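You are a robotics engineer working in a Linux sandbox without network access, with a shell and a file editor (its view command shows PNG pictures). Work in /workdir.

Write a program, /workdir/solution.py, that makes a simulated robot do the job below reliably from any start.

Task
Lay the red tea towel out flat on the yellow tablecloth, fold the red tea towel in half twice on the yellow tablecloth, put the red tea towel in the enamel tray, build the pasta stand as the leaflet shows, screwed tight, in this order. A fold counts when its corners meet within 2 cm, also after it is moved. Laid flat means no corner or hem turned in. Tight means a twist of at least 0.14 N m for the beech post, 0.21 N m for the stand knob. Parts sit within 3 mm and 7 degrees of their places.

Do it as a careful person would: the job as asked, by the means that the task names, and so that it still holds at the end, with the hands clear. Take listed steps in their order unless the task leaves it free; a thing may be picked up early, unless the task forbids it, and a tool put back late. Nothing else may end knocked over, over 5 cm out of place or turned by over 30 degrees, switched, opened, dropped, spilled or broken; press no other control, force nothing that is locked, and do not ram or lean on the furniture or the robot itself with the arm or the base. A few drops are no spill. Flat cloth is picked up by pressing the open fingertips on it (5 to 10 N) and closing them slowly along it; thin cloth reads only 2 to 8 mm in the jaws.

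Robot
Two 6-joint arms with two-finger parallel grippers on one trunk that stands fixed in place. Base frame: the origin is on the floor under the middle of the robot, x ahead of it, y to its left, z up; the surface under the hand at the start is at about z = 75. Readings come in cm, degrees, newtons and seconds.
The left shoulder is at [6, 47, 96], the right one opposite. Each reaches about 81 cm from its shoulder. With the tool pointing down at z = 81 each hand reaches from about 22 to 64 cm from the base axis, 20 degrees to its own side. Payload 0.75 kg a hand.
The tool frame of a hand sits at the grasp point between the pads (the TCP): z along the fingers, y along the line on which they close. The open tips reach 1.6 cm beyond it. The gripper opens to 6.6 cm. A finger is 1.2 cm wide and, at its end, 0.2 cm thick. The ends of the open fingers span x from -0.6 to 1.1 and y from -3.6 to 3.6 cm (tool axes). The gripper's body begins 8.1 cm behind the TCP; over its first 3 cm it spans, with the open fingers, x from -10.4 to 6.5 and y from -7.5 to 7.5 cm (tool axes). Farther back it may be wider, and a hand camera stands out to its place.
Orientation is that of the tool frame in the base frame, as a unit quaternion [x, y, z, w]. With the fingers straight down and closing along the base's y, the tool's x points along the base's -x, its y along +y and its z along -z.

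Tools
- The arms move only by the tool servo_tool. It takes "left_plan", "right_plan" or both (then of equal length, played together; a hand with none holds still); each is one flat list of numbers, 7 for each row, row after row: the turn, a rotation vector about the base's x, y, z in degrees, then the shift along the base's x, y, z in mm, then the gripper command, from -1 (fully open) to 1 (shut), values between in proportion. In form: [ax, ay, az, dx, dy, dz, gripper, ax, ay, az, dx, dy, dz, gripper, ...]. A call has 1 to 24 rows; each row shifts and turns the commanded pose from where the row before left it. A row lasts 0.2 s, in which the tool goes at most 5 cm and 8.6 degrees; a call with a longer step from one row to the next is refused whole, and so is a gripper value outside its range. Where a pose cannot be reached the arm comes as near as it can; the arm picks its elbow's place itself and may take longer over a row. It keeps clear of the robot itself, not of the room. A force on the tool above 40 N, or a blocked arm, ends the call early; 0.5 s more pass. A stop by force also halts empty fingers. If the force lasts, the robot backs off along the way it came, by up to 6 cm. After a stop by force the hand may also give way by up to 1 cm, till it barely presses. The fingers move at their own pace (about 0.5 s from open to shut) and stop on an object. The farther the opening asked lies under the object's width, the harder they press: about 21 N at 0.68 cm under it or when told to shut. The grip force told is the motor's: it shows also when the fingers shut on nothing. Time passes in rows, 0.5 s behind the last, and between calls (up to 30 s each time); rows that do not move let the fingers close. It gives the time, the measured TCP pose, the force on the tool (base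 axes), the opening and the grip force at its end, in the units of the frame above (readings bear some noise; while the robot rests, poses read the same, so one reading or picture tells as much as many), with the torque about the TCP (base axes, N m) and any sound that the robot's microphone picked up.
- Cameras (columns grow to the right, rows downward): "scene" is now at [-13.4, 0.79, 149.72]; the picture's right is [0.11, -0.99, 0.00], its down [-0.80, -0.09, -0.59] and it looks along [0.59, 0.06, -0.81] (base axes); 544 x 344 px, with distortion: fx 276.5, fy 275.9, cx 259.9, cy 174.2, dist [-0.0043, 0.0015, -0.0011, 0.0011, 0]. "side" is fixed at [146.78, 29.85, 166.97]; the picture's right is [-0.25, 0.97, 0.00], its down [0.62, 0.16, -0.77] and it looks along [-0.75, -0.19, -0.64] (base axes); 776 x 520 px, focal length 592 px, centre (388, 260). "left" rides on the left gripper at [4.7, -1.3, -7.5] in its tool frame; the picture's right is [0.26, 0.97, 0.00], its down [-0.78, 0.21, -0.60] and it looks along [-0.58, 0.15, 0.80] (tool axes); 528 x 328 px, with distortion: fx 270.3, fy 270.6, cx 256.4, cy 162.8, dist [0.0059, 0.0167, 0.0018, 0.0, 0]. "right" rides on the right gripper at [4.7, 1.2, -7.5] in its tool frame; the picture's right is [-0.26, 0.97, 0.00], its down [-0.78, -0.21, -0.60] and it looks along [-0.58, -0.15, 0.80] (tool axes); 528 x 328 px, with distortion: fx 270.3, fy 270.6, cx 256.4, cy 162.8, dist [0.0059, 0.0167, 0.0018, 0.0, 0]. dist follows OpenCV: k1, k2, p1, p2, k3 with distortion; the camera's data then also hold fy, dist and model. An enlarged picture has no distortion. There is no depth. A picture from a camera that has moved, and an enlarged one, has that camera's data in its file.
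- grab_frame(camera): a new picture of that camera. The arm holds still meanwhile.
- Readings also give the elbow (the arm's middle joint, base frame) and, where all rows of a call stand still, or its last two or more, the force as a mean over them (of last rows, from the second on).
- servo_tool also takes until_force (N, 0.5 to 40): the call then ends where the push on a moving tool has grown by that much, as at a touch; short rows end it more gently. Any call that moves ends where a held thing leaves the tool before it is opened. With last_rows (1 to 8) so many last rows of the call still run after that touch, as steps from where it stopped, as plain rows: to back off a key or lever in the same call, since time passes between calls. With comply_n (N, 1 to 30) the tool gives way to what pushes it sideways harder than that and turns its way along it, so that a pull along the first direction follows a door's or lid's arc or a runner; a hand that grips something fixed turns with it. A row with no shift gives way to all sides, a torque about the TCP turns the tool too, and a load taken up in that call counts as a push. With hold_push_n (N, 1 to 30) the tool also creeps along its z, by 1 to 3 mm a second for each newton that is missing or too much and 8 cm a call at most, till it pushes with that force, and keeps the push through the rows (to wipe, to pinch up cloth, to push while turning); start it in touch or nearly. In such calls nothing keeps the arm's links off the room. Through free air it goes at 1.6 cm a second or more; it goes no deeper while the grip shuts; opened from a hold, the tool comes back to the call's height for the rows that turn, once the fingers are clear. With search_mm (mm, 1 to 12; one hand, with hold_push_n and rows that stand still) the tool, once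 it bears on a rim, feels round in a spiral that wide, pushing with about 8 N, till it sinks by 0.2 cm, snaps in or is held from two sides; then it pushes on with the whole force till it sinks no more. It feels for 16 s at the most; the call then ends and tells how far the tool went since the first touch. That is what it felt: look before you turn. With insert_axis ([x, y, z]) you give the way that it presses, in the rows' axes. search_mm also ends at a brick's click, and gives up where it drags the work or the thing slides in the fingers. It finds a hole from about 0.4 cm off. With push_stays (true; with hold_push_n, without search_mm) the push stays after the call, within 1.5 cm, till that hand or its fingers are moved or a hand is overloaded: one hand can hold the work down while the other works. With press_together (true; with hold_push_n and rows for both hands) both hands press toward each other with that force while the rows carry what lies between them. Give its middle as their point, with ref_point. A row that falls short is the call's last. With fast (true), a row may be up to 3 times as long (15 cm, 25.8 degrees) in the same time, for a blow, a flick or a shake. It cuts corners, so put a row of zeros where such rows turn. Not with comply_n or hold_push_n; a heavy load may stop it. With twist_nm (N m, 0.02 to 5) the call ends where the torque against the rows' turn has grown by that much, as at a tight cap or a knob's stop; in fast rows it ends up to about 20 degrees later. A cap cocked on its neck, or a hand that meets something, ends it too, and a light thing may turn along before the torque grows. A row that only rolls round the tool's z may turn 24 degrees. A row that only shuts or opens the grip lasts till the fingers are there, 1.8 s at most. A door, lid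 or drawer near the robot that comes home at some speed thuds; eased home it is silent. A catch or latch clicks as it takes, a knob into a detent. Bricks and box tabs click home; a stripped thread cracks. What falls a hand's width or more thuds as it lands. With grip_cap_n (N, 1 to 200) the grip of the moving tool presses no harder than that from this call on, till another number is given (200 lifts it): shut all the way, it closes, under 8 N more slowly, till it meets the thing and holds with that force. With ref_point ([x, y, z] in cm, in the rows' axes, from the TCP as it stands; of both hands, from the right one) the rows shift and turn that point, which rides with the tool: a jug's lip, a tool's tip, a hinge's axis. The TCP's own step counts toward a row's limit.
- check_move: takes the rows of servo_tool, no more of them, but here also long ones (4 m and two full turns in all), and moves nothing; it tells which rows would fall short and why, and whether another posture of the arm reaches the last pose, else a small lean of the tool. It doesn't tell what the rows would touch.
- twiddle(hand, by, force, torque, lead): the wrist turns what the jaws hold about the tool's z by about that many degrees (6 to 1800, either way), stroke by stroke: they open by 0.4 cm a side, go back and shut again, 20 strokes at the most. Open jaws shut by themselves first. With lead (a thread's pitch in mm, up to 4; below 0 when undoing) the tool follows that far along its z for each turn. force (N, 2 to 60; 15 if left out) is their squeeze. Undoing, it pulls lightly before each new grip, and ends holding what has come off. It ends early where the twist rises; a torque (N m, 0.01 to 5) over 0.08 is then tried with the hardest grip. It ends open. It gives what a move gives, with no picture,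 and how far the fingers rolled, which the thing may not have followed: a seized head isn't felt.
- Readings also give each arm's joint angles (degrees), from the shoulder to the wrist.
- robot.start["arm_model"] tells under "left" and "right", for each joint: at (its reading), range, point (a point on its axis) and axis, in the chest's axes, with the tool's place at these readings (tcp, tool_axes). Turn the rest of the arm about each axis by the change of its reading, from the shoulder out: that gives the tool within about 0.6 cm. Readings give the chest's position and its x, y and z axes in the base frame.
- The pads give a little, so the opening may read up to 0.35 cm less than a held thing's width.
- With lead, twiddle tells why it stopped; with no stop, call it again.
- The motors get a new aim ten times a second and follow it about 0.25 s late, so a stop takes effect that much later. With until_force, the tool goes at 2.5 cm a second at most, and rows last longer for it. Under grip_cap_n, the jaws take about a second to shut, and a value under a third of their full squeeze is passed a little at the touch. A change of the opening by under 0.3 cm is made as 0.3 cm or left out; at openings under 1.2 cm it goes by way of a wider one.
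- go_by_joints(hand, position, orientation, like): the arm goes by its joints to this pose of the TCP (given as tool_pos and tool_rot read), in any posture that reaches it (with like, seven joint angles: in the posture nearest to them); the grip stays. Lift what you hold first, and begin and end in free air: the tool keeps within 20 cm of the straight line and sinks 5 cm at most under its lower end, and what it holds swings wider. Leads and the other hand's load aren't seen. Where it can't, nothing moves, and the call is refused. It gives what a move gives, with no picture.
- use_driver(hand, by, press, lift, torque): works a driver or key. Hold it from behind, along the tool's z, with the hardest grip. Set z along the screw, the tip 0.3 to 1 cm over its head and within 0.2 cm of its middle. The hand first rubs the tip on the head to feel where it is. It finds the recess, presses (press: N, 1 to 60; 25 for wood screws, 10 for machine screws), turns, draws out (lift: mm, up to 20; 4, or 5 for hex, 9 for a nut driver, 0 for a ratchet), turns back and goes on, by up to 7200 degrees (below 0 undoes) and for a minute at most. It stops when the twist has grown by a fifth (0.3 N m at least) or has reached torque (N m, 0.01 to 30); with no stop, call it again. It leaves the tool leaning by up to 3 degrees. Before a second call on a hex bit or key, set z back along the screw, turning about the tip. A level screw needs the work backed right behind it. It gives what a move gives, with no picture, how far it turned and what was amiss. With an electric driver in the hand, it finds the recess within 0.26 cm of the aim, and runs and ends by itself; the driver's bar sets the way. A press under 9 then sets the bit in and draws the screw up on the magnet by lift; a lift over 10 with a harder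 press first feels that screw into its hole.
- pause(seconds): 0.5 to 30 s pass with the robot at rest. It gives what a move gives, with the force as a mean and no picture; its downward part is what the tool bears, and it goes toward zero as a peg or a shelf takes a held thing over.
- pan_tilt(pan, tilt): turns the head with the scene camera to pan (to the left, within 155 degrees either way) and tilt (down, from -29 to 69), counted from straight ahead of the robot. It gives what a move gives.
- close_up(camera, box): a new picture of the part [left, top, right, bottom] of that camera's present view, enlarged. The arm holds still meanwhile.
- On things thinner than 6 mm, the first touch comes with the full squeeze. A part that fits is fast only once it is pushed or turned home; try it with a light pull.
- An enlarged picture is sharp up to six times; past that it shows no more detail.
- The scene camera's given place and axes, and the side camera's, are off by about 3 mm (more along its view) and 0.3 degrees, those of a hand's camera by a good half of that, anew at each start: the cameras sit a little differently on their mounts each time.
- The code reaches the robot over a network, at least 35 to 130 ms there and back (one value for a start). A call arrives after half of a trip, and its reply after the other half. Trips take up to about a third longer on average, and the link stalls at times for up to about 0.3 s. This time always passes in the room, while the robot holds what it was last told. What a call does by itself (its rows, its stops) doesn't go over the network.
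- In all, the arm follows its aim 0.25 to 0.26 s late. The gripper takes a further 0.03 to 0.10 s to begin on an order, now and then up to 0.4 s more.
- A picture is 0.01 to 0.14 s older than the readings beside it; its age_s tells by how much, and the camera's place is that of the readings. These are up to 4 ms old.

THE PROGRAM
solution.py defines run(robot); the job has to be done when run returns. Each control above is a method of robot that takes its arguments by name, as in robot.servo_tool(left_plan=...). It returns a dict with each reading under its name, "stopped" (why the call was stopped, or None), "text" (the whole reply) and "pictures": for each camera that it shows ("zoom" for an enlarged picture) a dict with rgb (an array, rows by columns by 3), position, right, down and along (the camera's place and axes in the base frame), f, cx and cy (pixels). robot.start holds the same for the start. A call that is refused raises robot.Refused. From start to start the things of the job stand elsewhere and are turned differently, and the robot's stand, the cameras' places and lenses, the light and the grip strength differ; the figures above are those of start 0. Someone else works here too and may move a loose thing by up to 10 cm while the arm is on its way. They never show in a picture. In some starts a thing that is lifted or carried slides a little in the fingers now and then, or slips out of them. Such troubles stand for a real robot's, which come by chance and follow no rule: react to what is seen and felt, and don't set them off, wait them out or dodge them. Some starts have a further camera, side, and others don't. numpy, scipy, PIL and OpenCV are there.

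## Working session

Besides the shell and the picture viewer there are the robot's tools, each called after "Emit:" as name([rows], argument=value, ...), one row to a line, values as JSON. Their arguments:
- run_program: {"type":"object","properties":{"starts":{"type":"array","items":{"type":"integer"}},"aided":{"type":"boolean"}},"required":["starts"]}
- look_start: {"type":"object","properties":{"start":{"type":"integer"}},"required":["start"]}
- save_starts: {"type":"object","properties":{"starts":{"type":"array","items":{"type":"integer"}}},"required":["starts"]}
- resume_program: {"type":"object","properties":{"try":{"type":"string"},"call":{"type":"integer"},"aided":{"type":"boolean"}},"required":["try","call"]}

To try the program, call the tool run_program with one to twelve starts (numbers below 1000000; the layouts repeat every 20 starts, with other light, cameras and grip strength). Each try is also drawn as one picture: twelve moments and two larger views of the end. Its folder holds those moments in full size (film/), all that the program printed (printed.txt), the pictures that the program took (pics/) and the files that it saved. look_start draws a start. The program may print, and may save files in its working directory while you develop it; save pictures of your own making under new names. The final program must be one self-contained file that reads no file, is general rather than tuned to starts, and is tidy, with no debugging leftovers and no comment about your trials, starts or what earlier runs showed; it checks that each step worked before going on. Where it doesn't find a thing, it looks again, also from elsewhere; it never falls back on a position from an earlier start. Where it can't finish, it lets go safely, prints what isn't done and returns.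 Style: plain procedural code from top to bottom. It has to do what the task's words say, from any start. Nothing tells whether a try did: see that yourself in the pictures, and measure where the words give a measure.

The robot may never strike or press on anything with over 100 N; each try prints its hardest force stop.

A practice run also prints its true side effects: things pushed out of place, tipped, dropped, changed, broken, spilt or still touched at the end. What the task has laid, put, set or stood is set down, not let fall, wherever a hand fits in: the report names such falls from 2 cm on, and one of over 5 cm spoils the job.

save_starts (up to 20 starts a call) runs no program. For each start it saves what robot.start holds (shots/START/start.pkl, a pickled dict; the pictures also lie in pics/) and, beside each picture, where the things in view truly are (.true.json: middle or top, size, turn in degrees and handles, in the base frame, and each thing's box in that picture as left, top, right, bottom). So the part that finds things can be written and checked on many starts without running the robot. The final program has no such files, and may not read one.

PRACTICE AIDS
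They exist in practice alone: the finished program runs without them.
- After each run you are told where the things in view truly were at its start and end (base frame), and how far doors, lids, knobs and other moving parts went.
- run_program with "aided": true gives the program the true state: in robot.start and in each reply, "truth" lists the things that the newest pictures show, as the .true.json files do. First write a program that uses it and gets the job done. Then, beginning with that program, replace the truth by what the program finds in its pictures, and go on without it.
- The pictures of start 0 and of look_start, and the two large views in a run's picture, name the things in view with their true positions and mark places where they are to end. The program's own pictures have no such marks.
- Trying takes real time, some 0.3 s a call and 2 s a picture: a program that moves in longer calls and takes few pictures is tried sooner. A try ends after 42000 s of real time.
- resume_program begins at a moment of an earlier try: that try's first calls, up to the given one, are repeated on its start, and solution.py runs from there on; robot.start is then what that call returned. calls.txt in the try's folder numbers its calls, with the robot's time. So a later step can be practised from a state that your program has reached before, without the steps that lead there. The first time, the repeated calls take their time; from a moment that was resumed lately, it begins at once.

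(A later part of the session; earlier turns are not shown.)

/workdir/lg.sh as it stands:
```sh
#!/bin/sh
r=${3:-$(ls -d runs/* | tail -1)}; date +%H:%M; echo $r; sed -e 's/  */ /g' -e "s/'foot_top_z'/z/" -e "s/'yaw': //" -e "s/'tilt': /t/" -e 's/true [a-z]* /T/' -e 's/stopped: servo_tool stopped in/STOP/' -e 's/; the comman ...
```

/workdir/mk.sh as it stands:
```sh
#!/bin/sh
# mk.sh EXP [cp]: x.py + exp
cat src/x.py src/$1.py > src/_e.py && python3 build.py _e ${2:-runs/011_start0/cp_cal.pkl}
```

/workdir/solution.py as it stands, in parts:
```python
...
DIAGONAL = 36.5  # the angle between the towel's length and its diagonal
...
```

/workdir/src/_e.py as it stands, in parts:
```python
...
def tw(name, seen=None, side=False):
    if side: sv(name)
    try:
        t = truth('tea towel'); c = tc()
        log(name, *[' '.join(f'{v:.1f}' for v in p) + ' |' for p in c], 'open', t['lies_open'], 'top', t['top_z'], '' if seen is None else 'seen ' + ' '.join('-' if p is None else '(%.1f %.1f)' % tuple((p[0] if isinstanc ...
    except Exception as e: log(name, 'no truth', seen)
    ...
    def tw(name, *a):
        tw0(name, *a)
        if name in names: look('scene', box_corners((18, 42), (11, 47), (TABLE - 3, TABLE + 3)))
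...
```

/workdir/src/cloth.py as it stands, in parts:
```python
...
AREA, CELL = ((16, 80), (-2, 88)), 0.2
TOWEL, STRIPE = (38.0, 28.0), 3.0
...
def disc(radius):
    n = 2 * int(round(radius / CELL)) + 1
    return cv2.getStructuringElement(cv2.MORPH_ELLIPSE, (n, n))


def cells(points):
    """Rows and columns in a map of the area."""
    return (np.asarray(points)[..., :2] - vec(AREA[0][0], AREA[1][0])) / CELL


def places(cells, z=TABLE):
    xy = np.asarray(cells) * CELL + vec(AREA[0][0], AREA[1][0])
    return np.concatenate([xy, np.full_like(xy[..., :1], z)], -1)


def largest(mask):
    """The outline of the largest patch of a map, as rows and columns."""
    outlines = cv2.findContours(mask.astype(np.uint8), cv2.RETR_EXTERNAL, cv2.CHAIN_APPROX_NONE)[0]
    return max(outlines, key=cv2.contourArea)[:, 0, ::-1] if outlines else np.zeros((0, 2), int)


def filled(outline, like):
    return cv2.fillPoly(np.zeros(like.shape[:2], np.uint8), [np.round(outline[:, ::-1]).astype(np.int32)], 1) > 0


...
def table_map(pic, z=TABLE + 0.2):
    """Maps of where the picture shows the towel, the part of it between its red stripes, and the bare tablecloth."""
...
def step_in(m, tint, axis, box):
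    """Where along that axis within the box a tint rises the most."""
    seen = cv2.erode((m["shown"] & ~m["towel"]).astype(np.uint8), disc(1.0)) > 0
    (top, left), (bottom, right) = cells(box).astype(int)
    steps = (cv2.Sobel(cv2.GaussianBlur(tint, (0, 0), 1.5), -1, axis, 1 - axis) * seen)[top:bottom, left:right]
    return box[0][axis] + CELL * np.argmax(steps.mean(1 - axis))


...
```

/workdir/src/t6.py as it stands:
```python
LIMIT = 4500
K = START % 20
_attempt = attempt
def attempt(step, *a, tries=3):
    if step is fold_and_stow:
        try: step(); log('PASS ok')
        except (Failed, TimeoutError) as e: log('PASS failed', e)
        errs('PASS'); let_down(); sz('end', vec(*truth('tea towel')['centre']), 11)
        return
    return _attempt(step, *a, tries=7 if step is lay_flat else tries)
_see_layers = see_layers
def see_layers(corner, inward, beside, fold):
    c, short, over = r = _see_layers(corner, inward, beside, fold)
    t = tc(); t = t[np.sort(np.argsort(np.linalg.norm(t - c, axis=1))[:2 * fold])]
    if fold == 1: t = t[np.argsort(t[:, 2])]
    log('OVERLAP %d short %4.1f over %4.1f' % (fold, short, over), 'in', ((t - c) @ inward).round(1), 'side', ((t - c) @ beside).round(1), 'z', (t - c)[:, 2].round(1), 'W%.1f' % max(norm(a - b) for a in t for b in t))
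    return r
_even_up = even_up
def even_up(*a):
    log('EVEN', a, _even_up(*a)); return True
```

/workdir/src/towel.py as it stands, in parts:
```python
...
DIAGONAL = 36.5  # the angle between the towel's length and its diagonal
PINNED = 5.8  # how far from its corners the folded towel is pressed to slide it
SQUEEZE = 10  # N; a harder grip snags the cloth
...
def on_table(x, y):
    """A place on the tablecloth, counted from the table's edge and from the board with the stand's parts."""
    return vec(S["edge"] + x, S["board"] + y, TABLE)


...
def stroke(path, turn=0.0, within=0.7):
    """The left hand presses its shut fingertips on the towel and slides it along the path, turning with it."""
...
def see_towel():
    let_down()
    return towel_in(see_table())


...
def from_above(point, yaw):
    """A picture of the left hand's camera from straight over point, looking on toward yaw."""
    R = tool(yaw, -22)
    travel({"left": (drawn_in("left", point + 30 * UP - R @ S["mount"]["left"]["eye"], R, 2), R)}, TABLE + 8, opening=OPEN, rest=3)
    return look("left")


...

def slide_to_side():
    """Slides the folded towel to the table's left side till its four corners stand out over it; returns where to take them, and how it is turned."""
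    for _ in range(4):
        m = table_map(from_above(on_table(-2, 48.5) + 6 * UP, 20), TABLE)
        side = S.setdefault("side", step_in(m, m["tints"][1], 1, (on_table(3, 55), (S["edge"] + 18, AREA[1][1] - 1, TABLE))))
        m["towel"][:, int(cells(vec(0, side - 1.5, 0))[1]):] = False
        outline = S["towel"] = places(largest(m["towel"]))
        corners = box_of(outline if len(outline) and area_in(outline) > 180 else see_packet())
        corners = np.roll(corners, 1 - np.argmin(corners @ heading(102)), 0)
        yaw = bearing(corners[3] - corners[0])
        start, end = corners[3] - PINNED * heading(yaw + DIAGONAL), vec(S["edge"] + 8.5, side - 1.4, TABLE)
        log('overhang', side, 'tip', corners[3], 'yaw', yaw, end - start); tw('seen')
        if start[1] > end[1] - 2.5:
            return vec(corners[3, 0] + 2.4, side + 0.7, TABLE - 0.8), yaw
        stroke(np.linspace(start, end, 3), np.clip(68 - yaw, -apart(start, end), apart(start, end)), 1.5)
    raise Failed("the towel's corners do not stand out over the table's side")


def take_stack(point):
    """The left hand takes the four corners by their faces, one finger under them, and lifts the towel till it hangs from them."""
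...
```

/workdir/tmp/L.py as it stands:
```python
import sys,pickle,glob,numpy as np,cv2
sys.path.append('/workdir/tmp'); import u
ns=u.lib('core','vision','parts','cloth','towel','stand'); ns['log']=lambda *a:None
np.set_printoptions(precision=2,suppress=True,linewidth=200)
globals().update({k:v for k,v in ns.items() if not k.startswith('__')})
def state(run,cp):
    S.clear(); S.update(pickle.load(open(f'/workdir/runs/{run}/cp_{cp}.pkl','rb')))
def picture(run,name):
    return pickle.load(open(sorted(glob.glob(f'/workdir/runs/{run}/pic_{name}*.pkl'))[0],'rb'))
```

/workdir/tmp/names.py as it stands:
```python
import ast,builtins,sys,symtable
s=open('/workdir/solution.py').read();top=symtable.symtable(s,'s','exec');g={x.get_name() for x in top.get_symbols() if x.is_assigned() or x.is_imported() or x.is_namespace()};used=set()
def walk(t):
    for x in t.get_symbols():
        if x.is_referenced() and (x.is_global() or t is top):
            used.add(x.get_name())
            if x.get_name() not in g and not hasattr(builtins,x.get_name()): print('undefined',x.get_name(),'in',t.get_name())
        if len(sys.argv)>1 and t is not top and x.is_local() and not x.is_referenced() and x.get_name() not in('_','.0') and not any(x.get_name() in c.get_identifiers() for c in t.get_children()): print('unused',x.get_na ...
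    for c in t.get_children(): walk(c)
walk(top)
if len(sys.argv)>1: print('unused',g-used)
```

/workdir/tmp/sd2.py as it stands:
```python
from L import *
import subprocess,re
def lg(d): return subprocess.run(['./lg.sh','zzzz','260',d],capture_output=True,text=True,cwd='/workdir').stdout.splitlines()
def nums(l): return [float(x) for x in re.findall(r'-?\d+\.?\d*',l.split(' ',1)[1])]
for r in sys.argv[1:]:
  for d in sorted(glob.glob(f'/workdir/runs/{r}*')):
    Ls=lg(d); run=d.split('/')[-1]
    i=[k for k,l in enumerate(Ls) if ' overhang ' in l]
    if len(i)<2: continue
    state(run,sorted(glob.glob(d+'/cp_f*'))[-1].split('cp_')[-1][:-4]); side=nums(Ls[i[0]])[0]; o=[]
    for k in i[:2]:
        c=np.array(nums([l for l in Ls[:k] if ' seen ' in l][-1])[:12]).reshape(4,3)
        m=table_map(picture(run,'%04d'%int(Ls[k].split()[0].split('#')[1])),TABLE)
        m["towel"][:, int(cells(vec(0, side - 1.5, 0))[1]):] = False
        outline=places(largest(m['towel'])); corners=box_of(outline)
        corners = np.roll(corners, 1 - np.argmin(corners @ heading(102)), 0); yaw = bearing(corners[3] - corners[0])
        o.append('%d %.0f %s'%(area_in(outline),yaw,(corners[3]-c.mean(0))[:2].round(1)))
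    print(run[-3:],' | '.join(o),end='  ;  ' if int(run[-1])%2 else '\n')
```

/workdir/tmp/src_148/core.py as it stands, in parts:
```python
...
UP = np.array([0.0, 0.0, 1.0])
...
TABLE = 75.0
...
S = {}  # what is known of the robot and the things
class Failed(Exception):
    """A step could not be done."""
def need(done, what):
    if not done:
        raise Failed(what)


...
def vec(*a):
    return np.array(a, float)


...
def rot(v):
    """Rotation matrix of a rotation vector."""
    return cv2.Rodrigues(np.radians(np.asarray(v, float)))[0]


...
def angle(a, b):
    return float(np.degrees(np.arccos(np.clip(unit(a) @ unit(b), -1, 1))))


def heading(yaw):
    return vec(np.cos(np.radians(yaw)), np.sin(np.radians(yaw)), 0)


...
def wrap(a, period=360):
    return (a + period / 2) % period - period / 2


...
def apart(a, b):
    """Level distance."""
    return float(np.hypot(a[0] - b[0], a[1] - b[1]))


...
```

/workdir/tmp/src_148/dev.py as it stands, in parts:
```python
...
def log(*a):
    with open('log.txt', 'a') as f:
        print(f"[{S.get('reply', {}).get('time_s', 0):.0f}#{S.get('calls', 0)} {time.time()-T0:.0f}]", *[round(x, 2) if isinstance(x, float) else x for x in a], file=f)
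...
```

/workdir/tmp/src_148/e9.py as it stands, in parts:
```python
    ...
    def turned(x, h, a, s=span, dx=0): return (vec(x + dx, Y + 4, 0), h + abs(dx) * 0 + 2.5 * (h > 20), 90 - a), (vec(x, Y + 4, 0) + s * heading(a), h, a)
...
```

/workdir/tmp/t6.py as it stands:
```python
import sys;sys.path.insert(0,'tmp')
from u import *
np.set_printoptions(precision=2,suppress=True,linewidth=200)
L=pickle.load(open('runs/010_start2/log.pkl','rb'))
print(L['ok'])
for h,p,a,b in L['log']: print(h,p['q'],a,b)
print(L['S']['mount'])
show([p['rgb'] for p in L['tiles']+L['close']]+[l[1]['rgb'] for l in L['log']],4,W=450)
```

```bash
cd /workdir; cat > tmp/p4.py <<'E'
import sys; sys.path.append('tmp'); from ed import F
with F('towel') as f:
    f.rep("PINNED = 5.8","PINNED = 6.3")
    f.rep('''        m["towel"][:, int(cells(vec(0, side - 1.5, 0))[1]):] = False
        outline = S["towel"] = places(largest(m["towel"]))
''','''        x, y, _ = places(np.dstack(np.indices(m["towel"].shape))).transpose(2, 0, 1)
        outline = S["towel"] = places(largest(m["towel"] & (x > S["edge"] + 1) & (y < side - 1.5)))
''')
E
python3 tmp/p4.py; cd tmp; sed -i 's/^        outline=places/        m["towel"][:int(cells(vec(S["edge"]+1,0,0))[0])]=False\n        outline=places/' sd2.py; python3 sd2.py 152_start171 155_start205 155_start201 152_start140; cd ..; sed -i 's/^LIMIT = 4500/LIMIT = 4300/; s/tries=7 if/tries=5 if/' src/t6.py; ./mk.sh t6; python3 tmp/names.py | grep undefined | grep -v 'in top'; python3 tmp/d4.py 0 0 2>&1 | tail -3
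```

```text
171 267 86 [-0.2  0.8] | 185 90 [-9.4 -4.9]  ;  205 259 86 [-1.4  0.7] | 225 90 [-9.9 -5.2]  ;  201 262 84 [-0.7  1.5] | 238 58 [0.3 1.8]  ;  140 255 90 [-1.2 -0.1] | 202 47 [0.9 1. ]
call 52
  File "s", line 1904, in lay_in_tray
  File "s", line 1875, in slide_to_side
TypeError: stroke_() takes from 1 to 2 positional arguments but 3 were given
```

```bash
cd /workdir; sed -i 's/def stroke_(path, *turn *= *0[.0]*)/def stroke_(path,turn=0,within=0)/' tmp/d4.py; grep -n "def stroke_" tmp/d4.py; sed -n '/^def table_map/,/^def four/p' src/cloth.py; cd tmp; cat > v1.py <<'E'
from L import *
ims=[]
for run,n in (('155_start205','0322'),('152_start171',None),('155_start201','0312')):
    state(run,'fold2')
    if not n:
        l=[l for l in open(f'/workdir/runs/{run}/log.txt') if ' overhang ' in l][1]; n='%04d'%int(l.split('#')[1].split()[0])
    pic=picture(run,n); m=table_map(pic,TABLE)
    a=cv2.resize(pic['rgb'].astype(np.uint8),(480,300)); b=np.dstack([m['towel'][:200,130:]*255]*3).astype(np.uint8)[::-1,::-1]
    ims.append(np.vstack([a,cv2.resize(b,(480,300))]))
cv2.imwrite('m.png',np.hstack(ims)[...,::-1])
E
python3 v1.py
```

```text
15:def stroke_(path,turn=0,within=0):
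def table_map(pic, z=TABLE + 0.2):
    """Maps of where the picture shows the towel, the part of it between its red stripes, and the bare tablecloth."""
    rgb, _, shown = top_view(pic, z, CELL, AREA)
    redder, bluer, lighter = tints(rgb, shown)
    red = shown & (redder > 0.3) & (bluer > 0.12) & (lighter > -1.1)
    checks = largest(cv2.morphologyEx(red.astype(np.uint8), cv2.MORPH_CLOSE, disc(1.3)))
    towel = core = np.zeros_like(red)
    if len(checks) > 40:
        core = filled(checks, red)
        near = cv2.dilate(core.astype(np.uint8), disc(1.8)) > 0
        usual = np.median(bluer[core])
        glare = np.interp(rgb[..., 1], (222, 245), (0, 0.1))
        pale = (bluer > 0.55 * usual + glare) & (bluer < usual + 0.09) & (lighter > -0.33)
        towel = filled(largest(cv2.morphologyEx((core | near & pale).astype(np.uint8), cv2.MORPH_OPEN, disc(0.2))), red)
    bare = shown & (abs(redder) < 0.2) & (bluer < 0.13 + 0.25 * np.minimum(lighter, 0))
    return dict(towel=towel, checks=core, bare=bare, shown=shown, tints=(redder, bluer, lighter))


def four_corners(outline):
```

View /workdir/tmp/m.png

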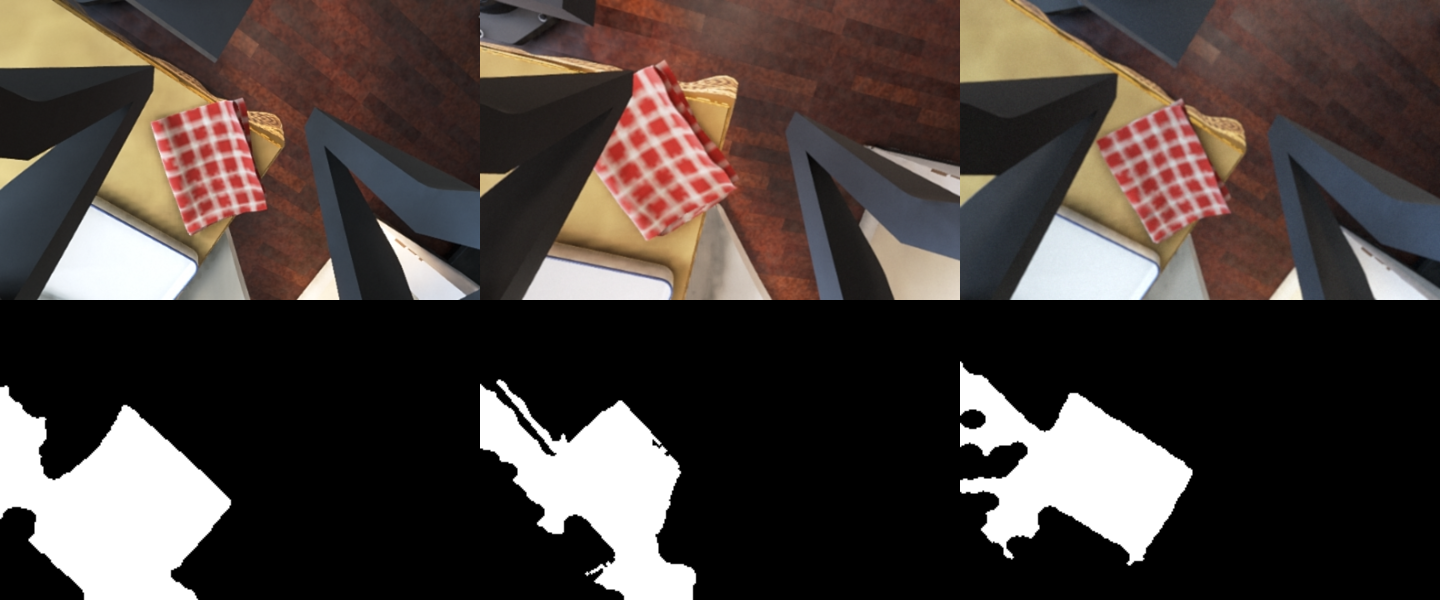

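```bash
cd /workdir; cat > tmp/p5.py <<'E'
import sys; sys.path.append('tmp'); from ed import F
with F('cloth') as f:
    f.fn('box_of','''def open_corner(m, where):
    """Where the four corners of the twice folded towel are, judged by its creases, and the bearing of its stripes; where is the map of it."""
    gy, gx = (cv2.Sobel(cv2.GaussianBlur(m["tints"][0], (0, 0), 1.5), -1, k, 1 - k) for k in (1, 0))
    slope = (gx + 1j * gy)[cv2.erode(where.astype(np.uint8), disc(1.2)) > 0]
    yaw = 70 + wrap(np.degrees(np.angle((slope ** 4 / (abs(slope) ** 2 + 1e-9)).sum())) / 4 - 70, 90)
    R = rot(yaw * UP)
    creases = np.percentile(places(np.argwhere(where)) @ R, 4, axis=0)
    return R @ (creases + vec(TOWEL[0] / 2 - 1.2, TOWEL[1] / 2 - 1.2, 0)), yaw
''')
with F('towel') as f:
    f.rep("PINNED = 6.3","PINNED = 5.2")
    f.fn('slide_to_side','''def slide_to_side():
    """Slides the folded towel to the table's left side till its four corners stand out over it; returns where to take them, and how it is turned."""
    for _ in range(4):
        m = table_map(from_above(on_table(-2, 48.5) + 6 * UP, 20), TABLE)
        side = S.setdefault("side", step_in(m, m["tints"][1], 1, (on_table(3, 55), (S["edge"] + 18, AREA[1][1] - 1, TABLE))))
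        x, y, _ = places(np.dstack(np.indices(m["towel"].shape))).transpose(2, 0, 1)
        within = (x > S["edge"] + 1) & (y < side - 1.5)
        if (m["towel"] & within).sum() * CELL ** 2 < 150:
            m = see_towel()["map"]
        outline = largest(m["towel"] & within)
        need(len(outline) > 100, "the towel is not to be seen")
        S["towel"], (tip, yaw) = places(outline), open_corner(m, filled(outline, within))
        start, end = tip - PINNED * heading(yaw + DIAGONAL), vec(S["edge"] + 8.8, side - 1.4, TABLE)
        log('overhang', side, 'tip', tip, 'yaw', yaw, end - start); tw('seen')
        if start[1] > end[1] - 2.5:
            return vec(tip[0] + 2.4, side + 0.7, TABLE - 0.8), yaw
        stroke(np.linspace(start, end, 3), np.clip(68 - yaw, -apart(start, end), apart(start, end)), 1.5)
    raise Failed("the towel's corners do not stand out over the table's side")
''')
E
python3 tmp/p5.py; cd tmp; python3 - <<'E'
s=open('sd2.py').read()
a=s.index("        outline=places"); b=s.index("    print(run")
s=s[:a]+'''        outline=largest(m['towel']); tip,yaw=open_corner(m,filled(outline,m['towel']))
        o.append('%.0f %s'%(yaw,(tip-c.mean(0))[:2].round(1)))
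'''+s[b:]
open('sd2.py','w').write(s)
E
python3 sd2.py 152 153 155 | tr '\n' ';' | tr -s ' '
```

```text
140 107 [-1.8 -2.4] | 56 [0.6 0.8];141 103 [-2. -2.4] | 52 [1.2 1. ] ; 142 107 [-0.9 -1.6] | 70 [-0.4 0.9];144 113 [-1.7 -2.8] | 53 [1.2 1.2];146 108 [-1.2 -1.2] | 68 [0.2 0.7];147 108 [-2. -2.] | 60 [0.6 2. ] ; 170 112 [-2.7 -2.8] | 56 [1.9 1.4];171 109 [-1.1 -2.2] | 52 [1. 1.6] ; 180 99 [-1.5 -1.1] | 106 [-5.5 -2.1];181 108 [-1.8 -2.6] | 102 [-4.8 -2.4] ; 182 105 [-2.4 -2.5] | 95 [-4.7 -1.9];183 115 [-2.4 -3.3] | 107 [-6.1 -0.8] ; 184 41 [10.1 0.8] | 81 [-4.5 -0.4];185 104 [-1.5 -2. ] | 81 [-4.4 -1.1] ; 186 100 [-0.9 -0.2] | 108 [-6.1 -2.3];188 105 [-2.1 -2.3] | 100 [-4.4 -2.5];189 104 [-1.2 -1.2] | 94 [-4.7 -1.2] ; 192 86 [-4.7 0.1] | 60 [-4.3 2.9];193 103 [-1. -1.9] | 109 [-5.3 -3.5] ; 197 37 [ 9.4 -1. ] | 29 [ 9.1 -2.3] ; 201 107 [-1.8 -2.1] | 97 [-4. -2.1] ; 202 103 [-0.8 -1.8] | 90 [-3.9 -2.2];203 97 [-0.7 -1. ] | 76 [-3.3 -1.3] ; 204 100 [-1.4 -1.1] | 53 [0.4 1.6];205 102 [-2. -1.7] | 89 [-6.1 -2. ] ; 206 106 [-0.7 -1.3] | 79 [-1.5 -1.1];207 96 [-0.1 -1. ] | 71 [-1.5 -0.2] ; 211 92 [-0.2 -0.8] | 58 [-1.6 -0.5] ; 
```

```bash
cd /workdir; cat > tmp/p5.py <<'E'
import sys; sys.path.append('tmp'); from ed import F
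with F('cloth') as f:
    f.fn('open_corner','''def open_corner(m, where):
    """Where the four corners of the twice folded towel are, judged by its creases, and the bearing of its stripes; where is the map of it."""
    points, red = places(np.argwhere(where)), m["tints"][0][where]
    yaw = max(range(25, 115), key=lambda yaw: abs((red - red.mean()) @ np.exp(2j * np.pi / STRIPE * points @ rot(yaw * UP))).sum())
    creases = np.percentile(points @ rot(yaw * UP), 4, axis=0)
    return rot(yaw * UP) @ (creases + vec(TOWEL[0] / 2 - 1.2, TOWEL[1] / 2 - 1.2, 0)), yaw
''')
E
python3 tmp/p5.py; cd tmp; python3 sd2.py 152 153 155 | tr '\n' ';' | tr -s ' '
```

```text
140 92 [-0.4 -0.7] | 49 [1.7 0.7];141 87 [-0.3 -0.7] | 50 [1.5 1. ] ; 142 89 [1. 0.3] | 60 [1.4 1.1];144 85 [1. 0.1] | 50 [1.8 1.1];146 93 [0.4 0.7] | 62 [1.3 0.8];147 89 [-0.2 0.3] | 56 [1.4 2. ] ; 170 86 [-0.2 0.1] | 61 [0.9 1.5];171 86 [1.2 0.2] | 43 [2.5 1.3] ; 180 86 [0.1 0.2] | 64 [0.4 1.4];181 87 [ 0. -0.3] | 62 [-0.3 0.3] ; 182 87 [-0.5 -0.5] | 62 [-0.3 0.4];183 90 [-0.1 -0.5] | 54 [0.8 2.1] ; 184 81 [0.7 1.1] | 41 [0.8 1. ];185 84 [ 0.9 -0.1] | 42 [1.3 0.4] ; 186 101 [-1. -0.3] | 39 [4.8 0.2];188 88 [-0.6 -0.4] | 69 [-0.9 -0.1];189 89 [0.3 0.4] | 51 [0.4 0.9] ; 192 85 [-4.5 0.2] | 60 [-4.3 2.9];193 91 [ 0.3 -0.4] | 66 [0.3 0.2] ; 197 87 [-0.8 -0.4] | 67 [ 0.6 -0.2] ; 201 82 [1. 0.4] | 57 [0.7 0.3] ; 202 87 [ 0.9 -0.1] | 51 [ 1.1 -0.2];203 87 [ 0.6 -0.1] | 45 [ 0.8 -0.1] ; 204 86 [0.3 0.4] | 56 [-0.1 1.5];205 88 [-0.6 -0.2] | 49 [-0.8 -0.2] ; 206 93 [0.9 0.3] | 59 [ 1. -0.2];207 83 [1.7 0.5] | 50 [1.6 0.6] ; 211 83 [ 1. -0.1] | 47 [ 0.3 -0.2] ; 
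```

```bash
cd /workdir; sed -i 's/return vec(tip\[0\] + 2.4, side + 0.7/return vec(tip[0] + 0.8, side + 0.7/' src/towel.py; ./mk.sh t6; python3 tmp/names.py | grep undefined | grep -v 'in top'; python3 tmp/d4.py 0 0 2>&1 | tail -3
```

```text
call 52
[49.8  67.82 75.7 ]
[64.24 31.62 78.7 ]
[61.24 28.62 78.7 ]
```

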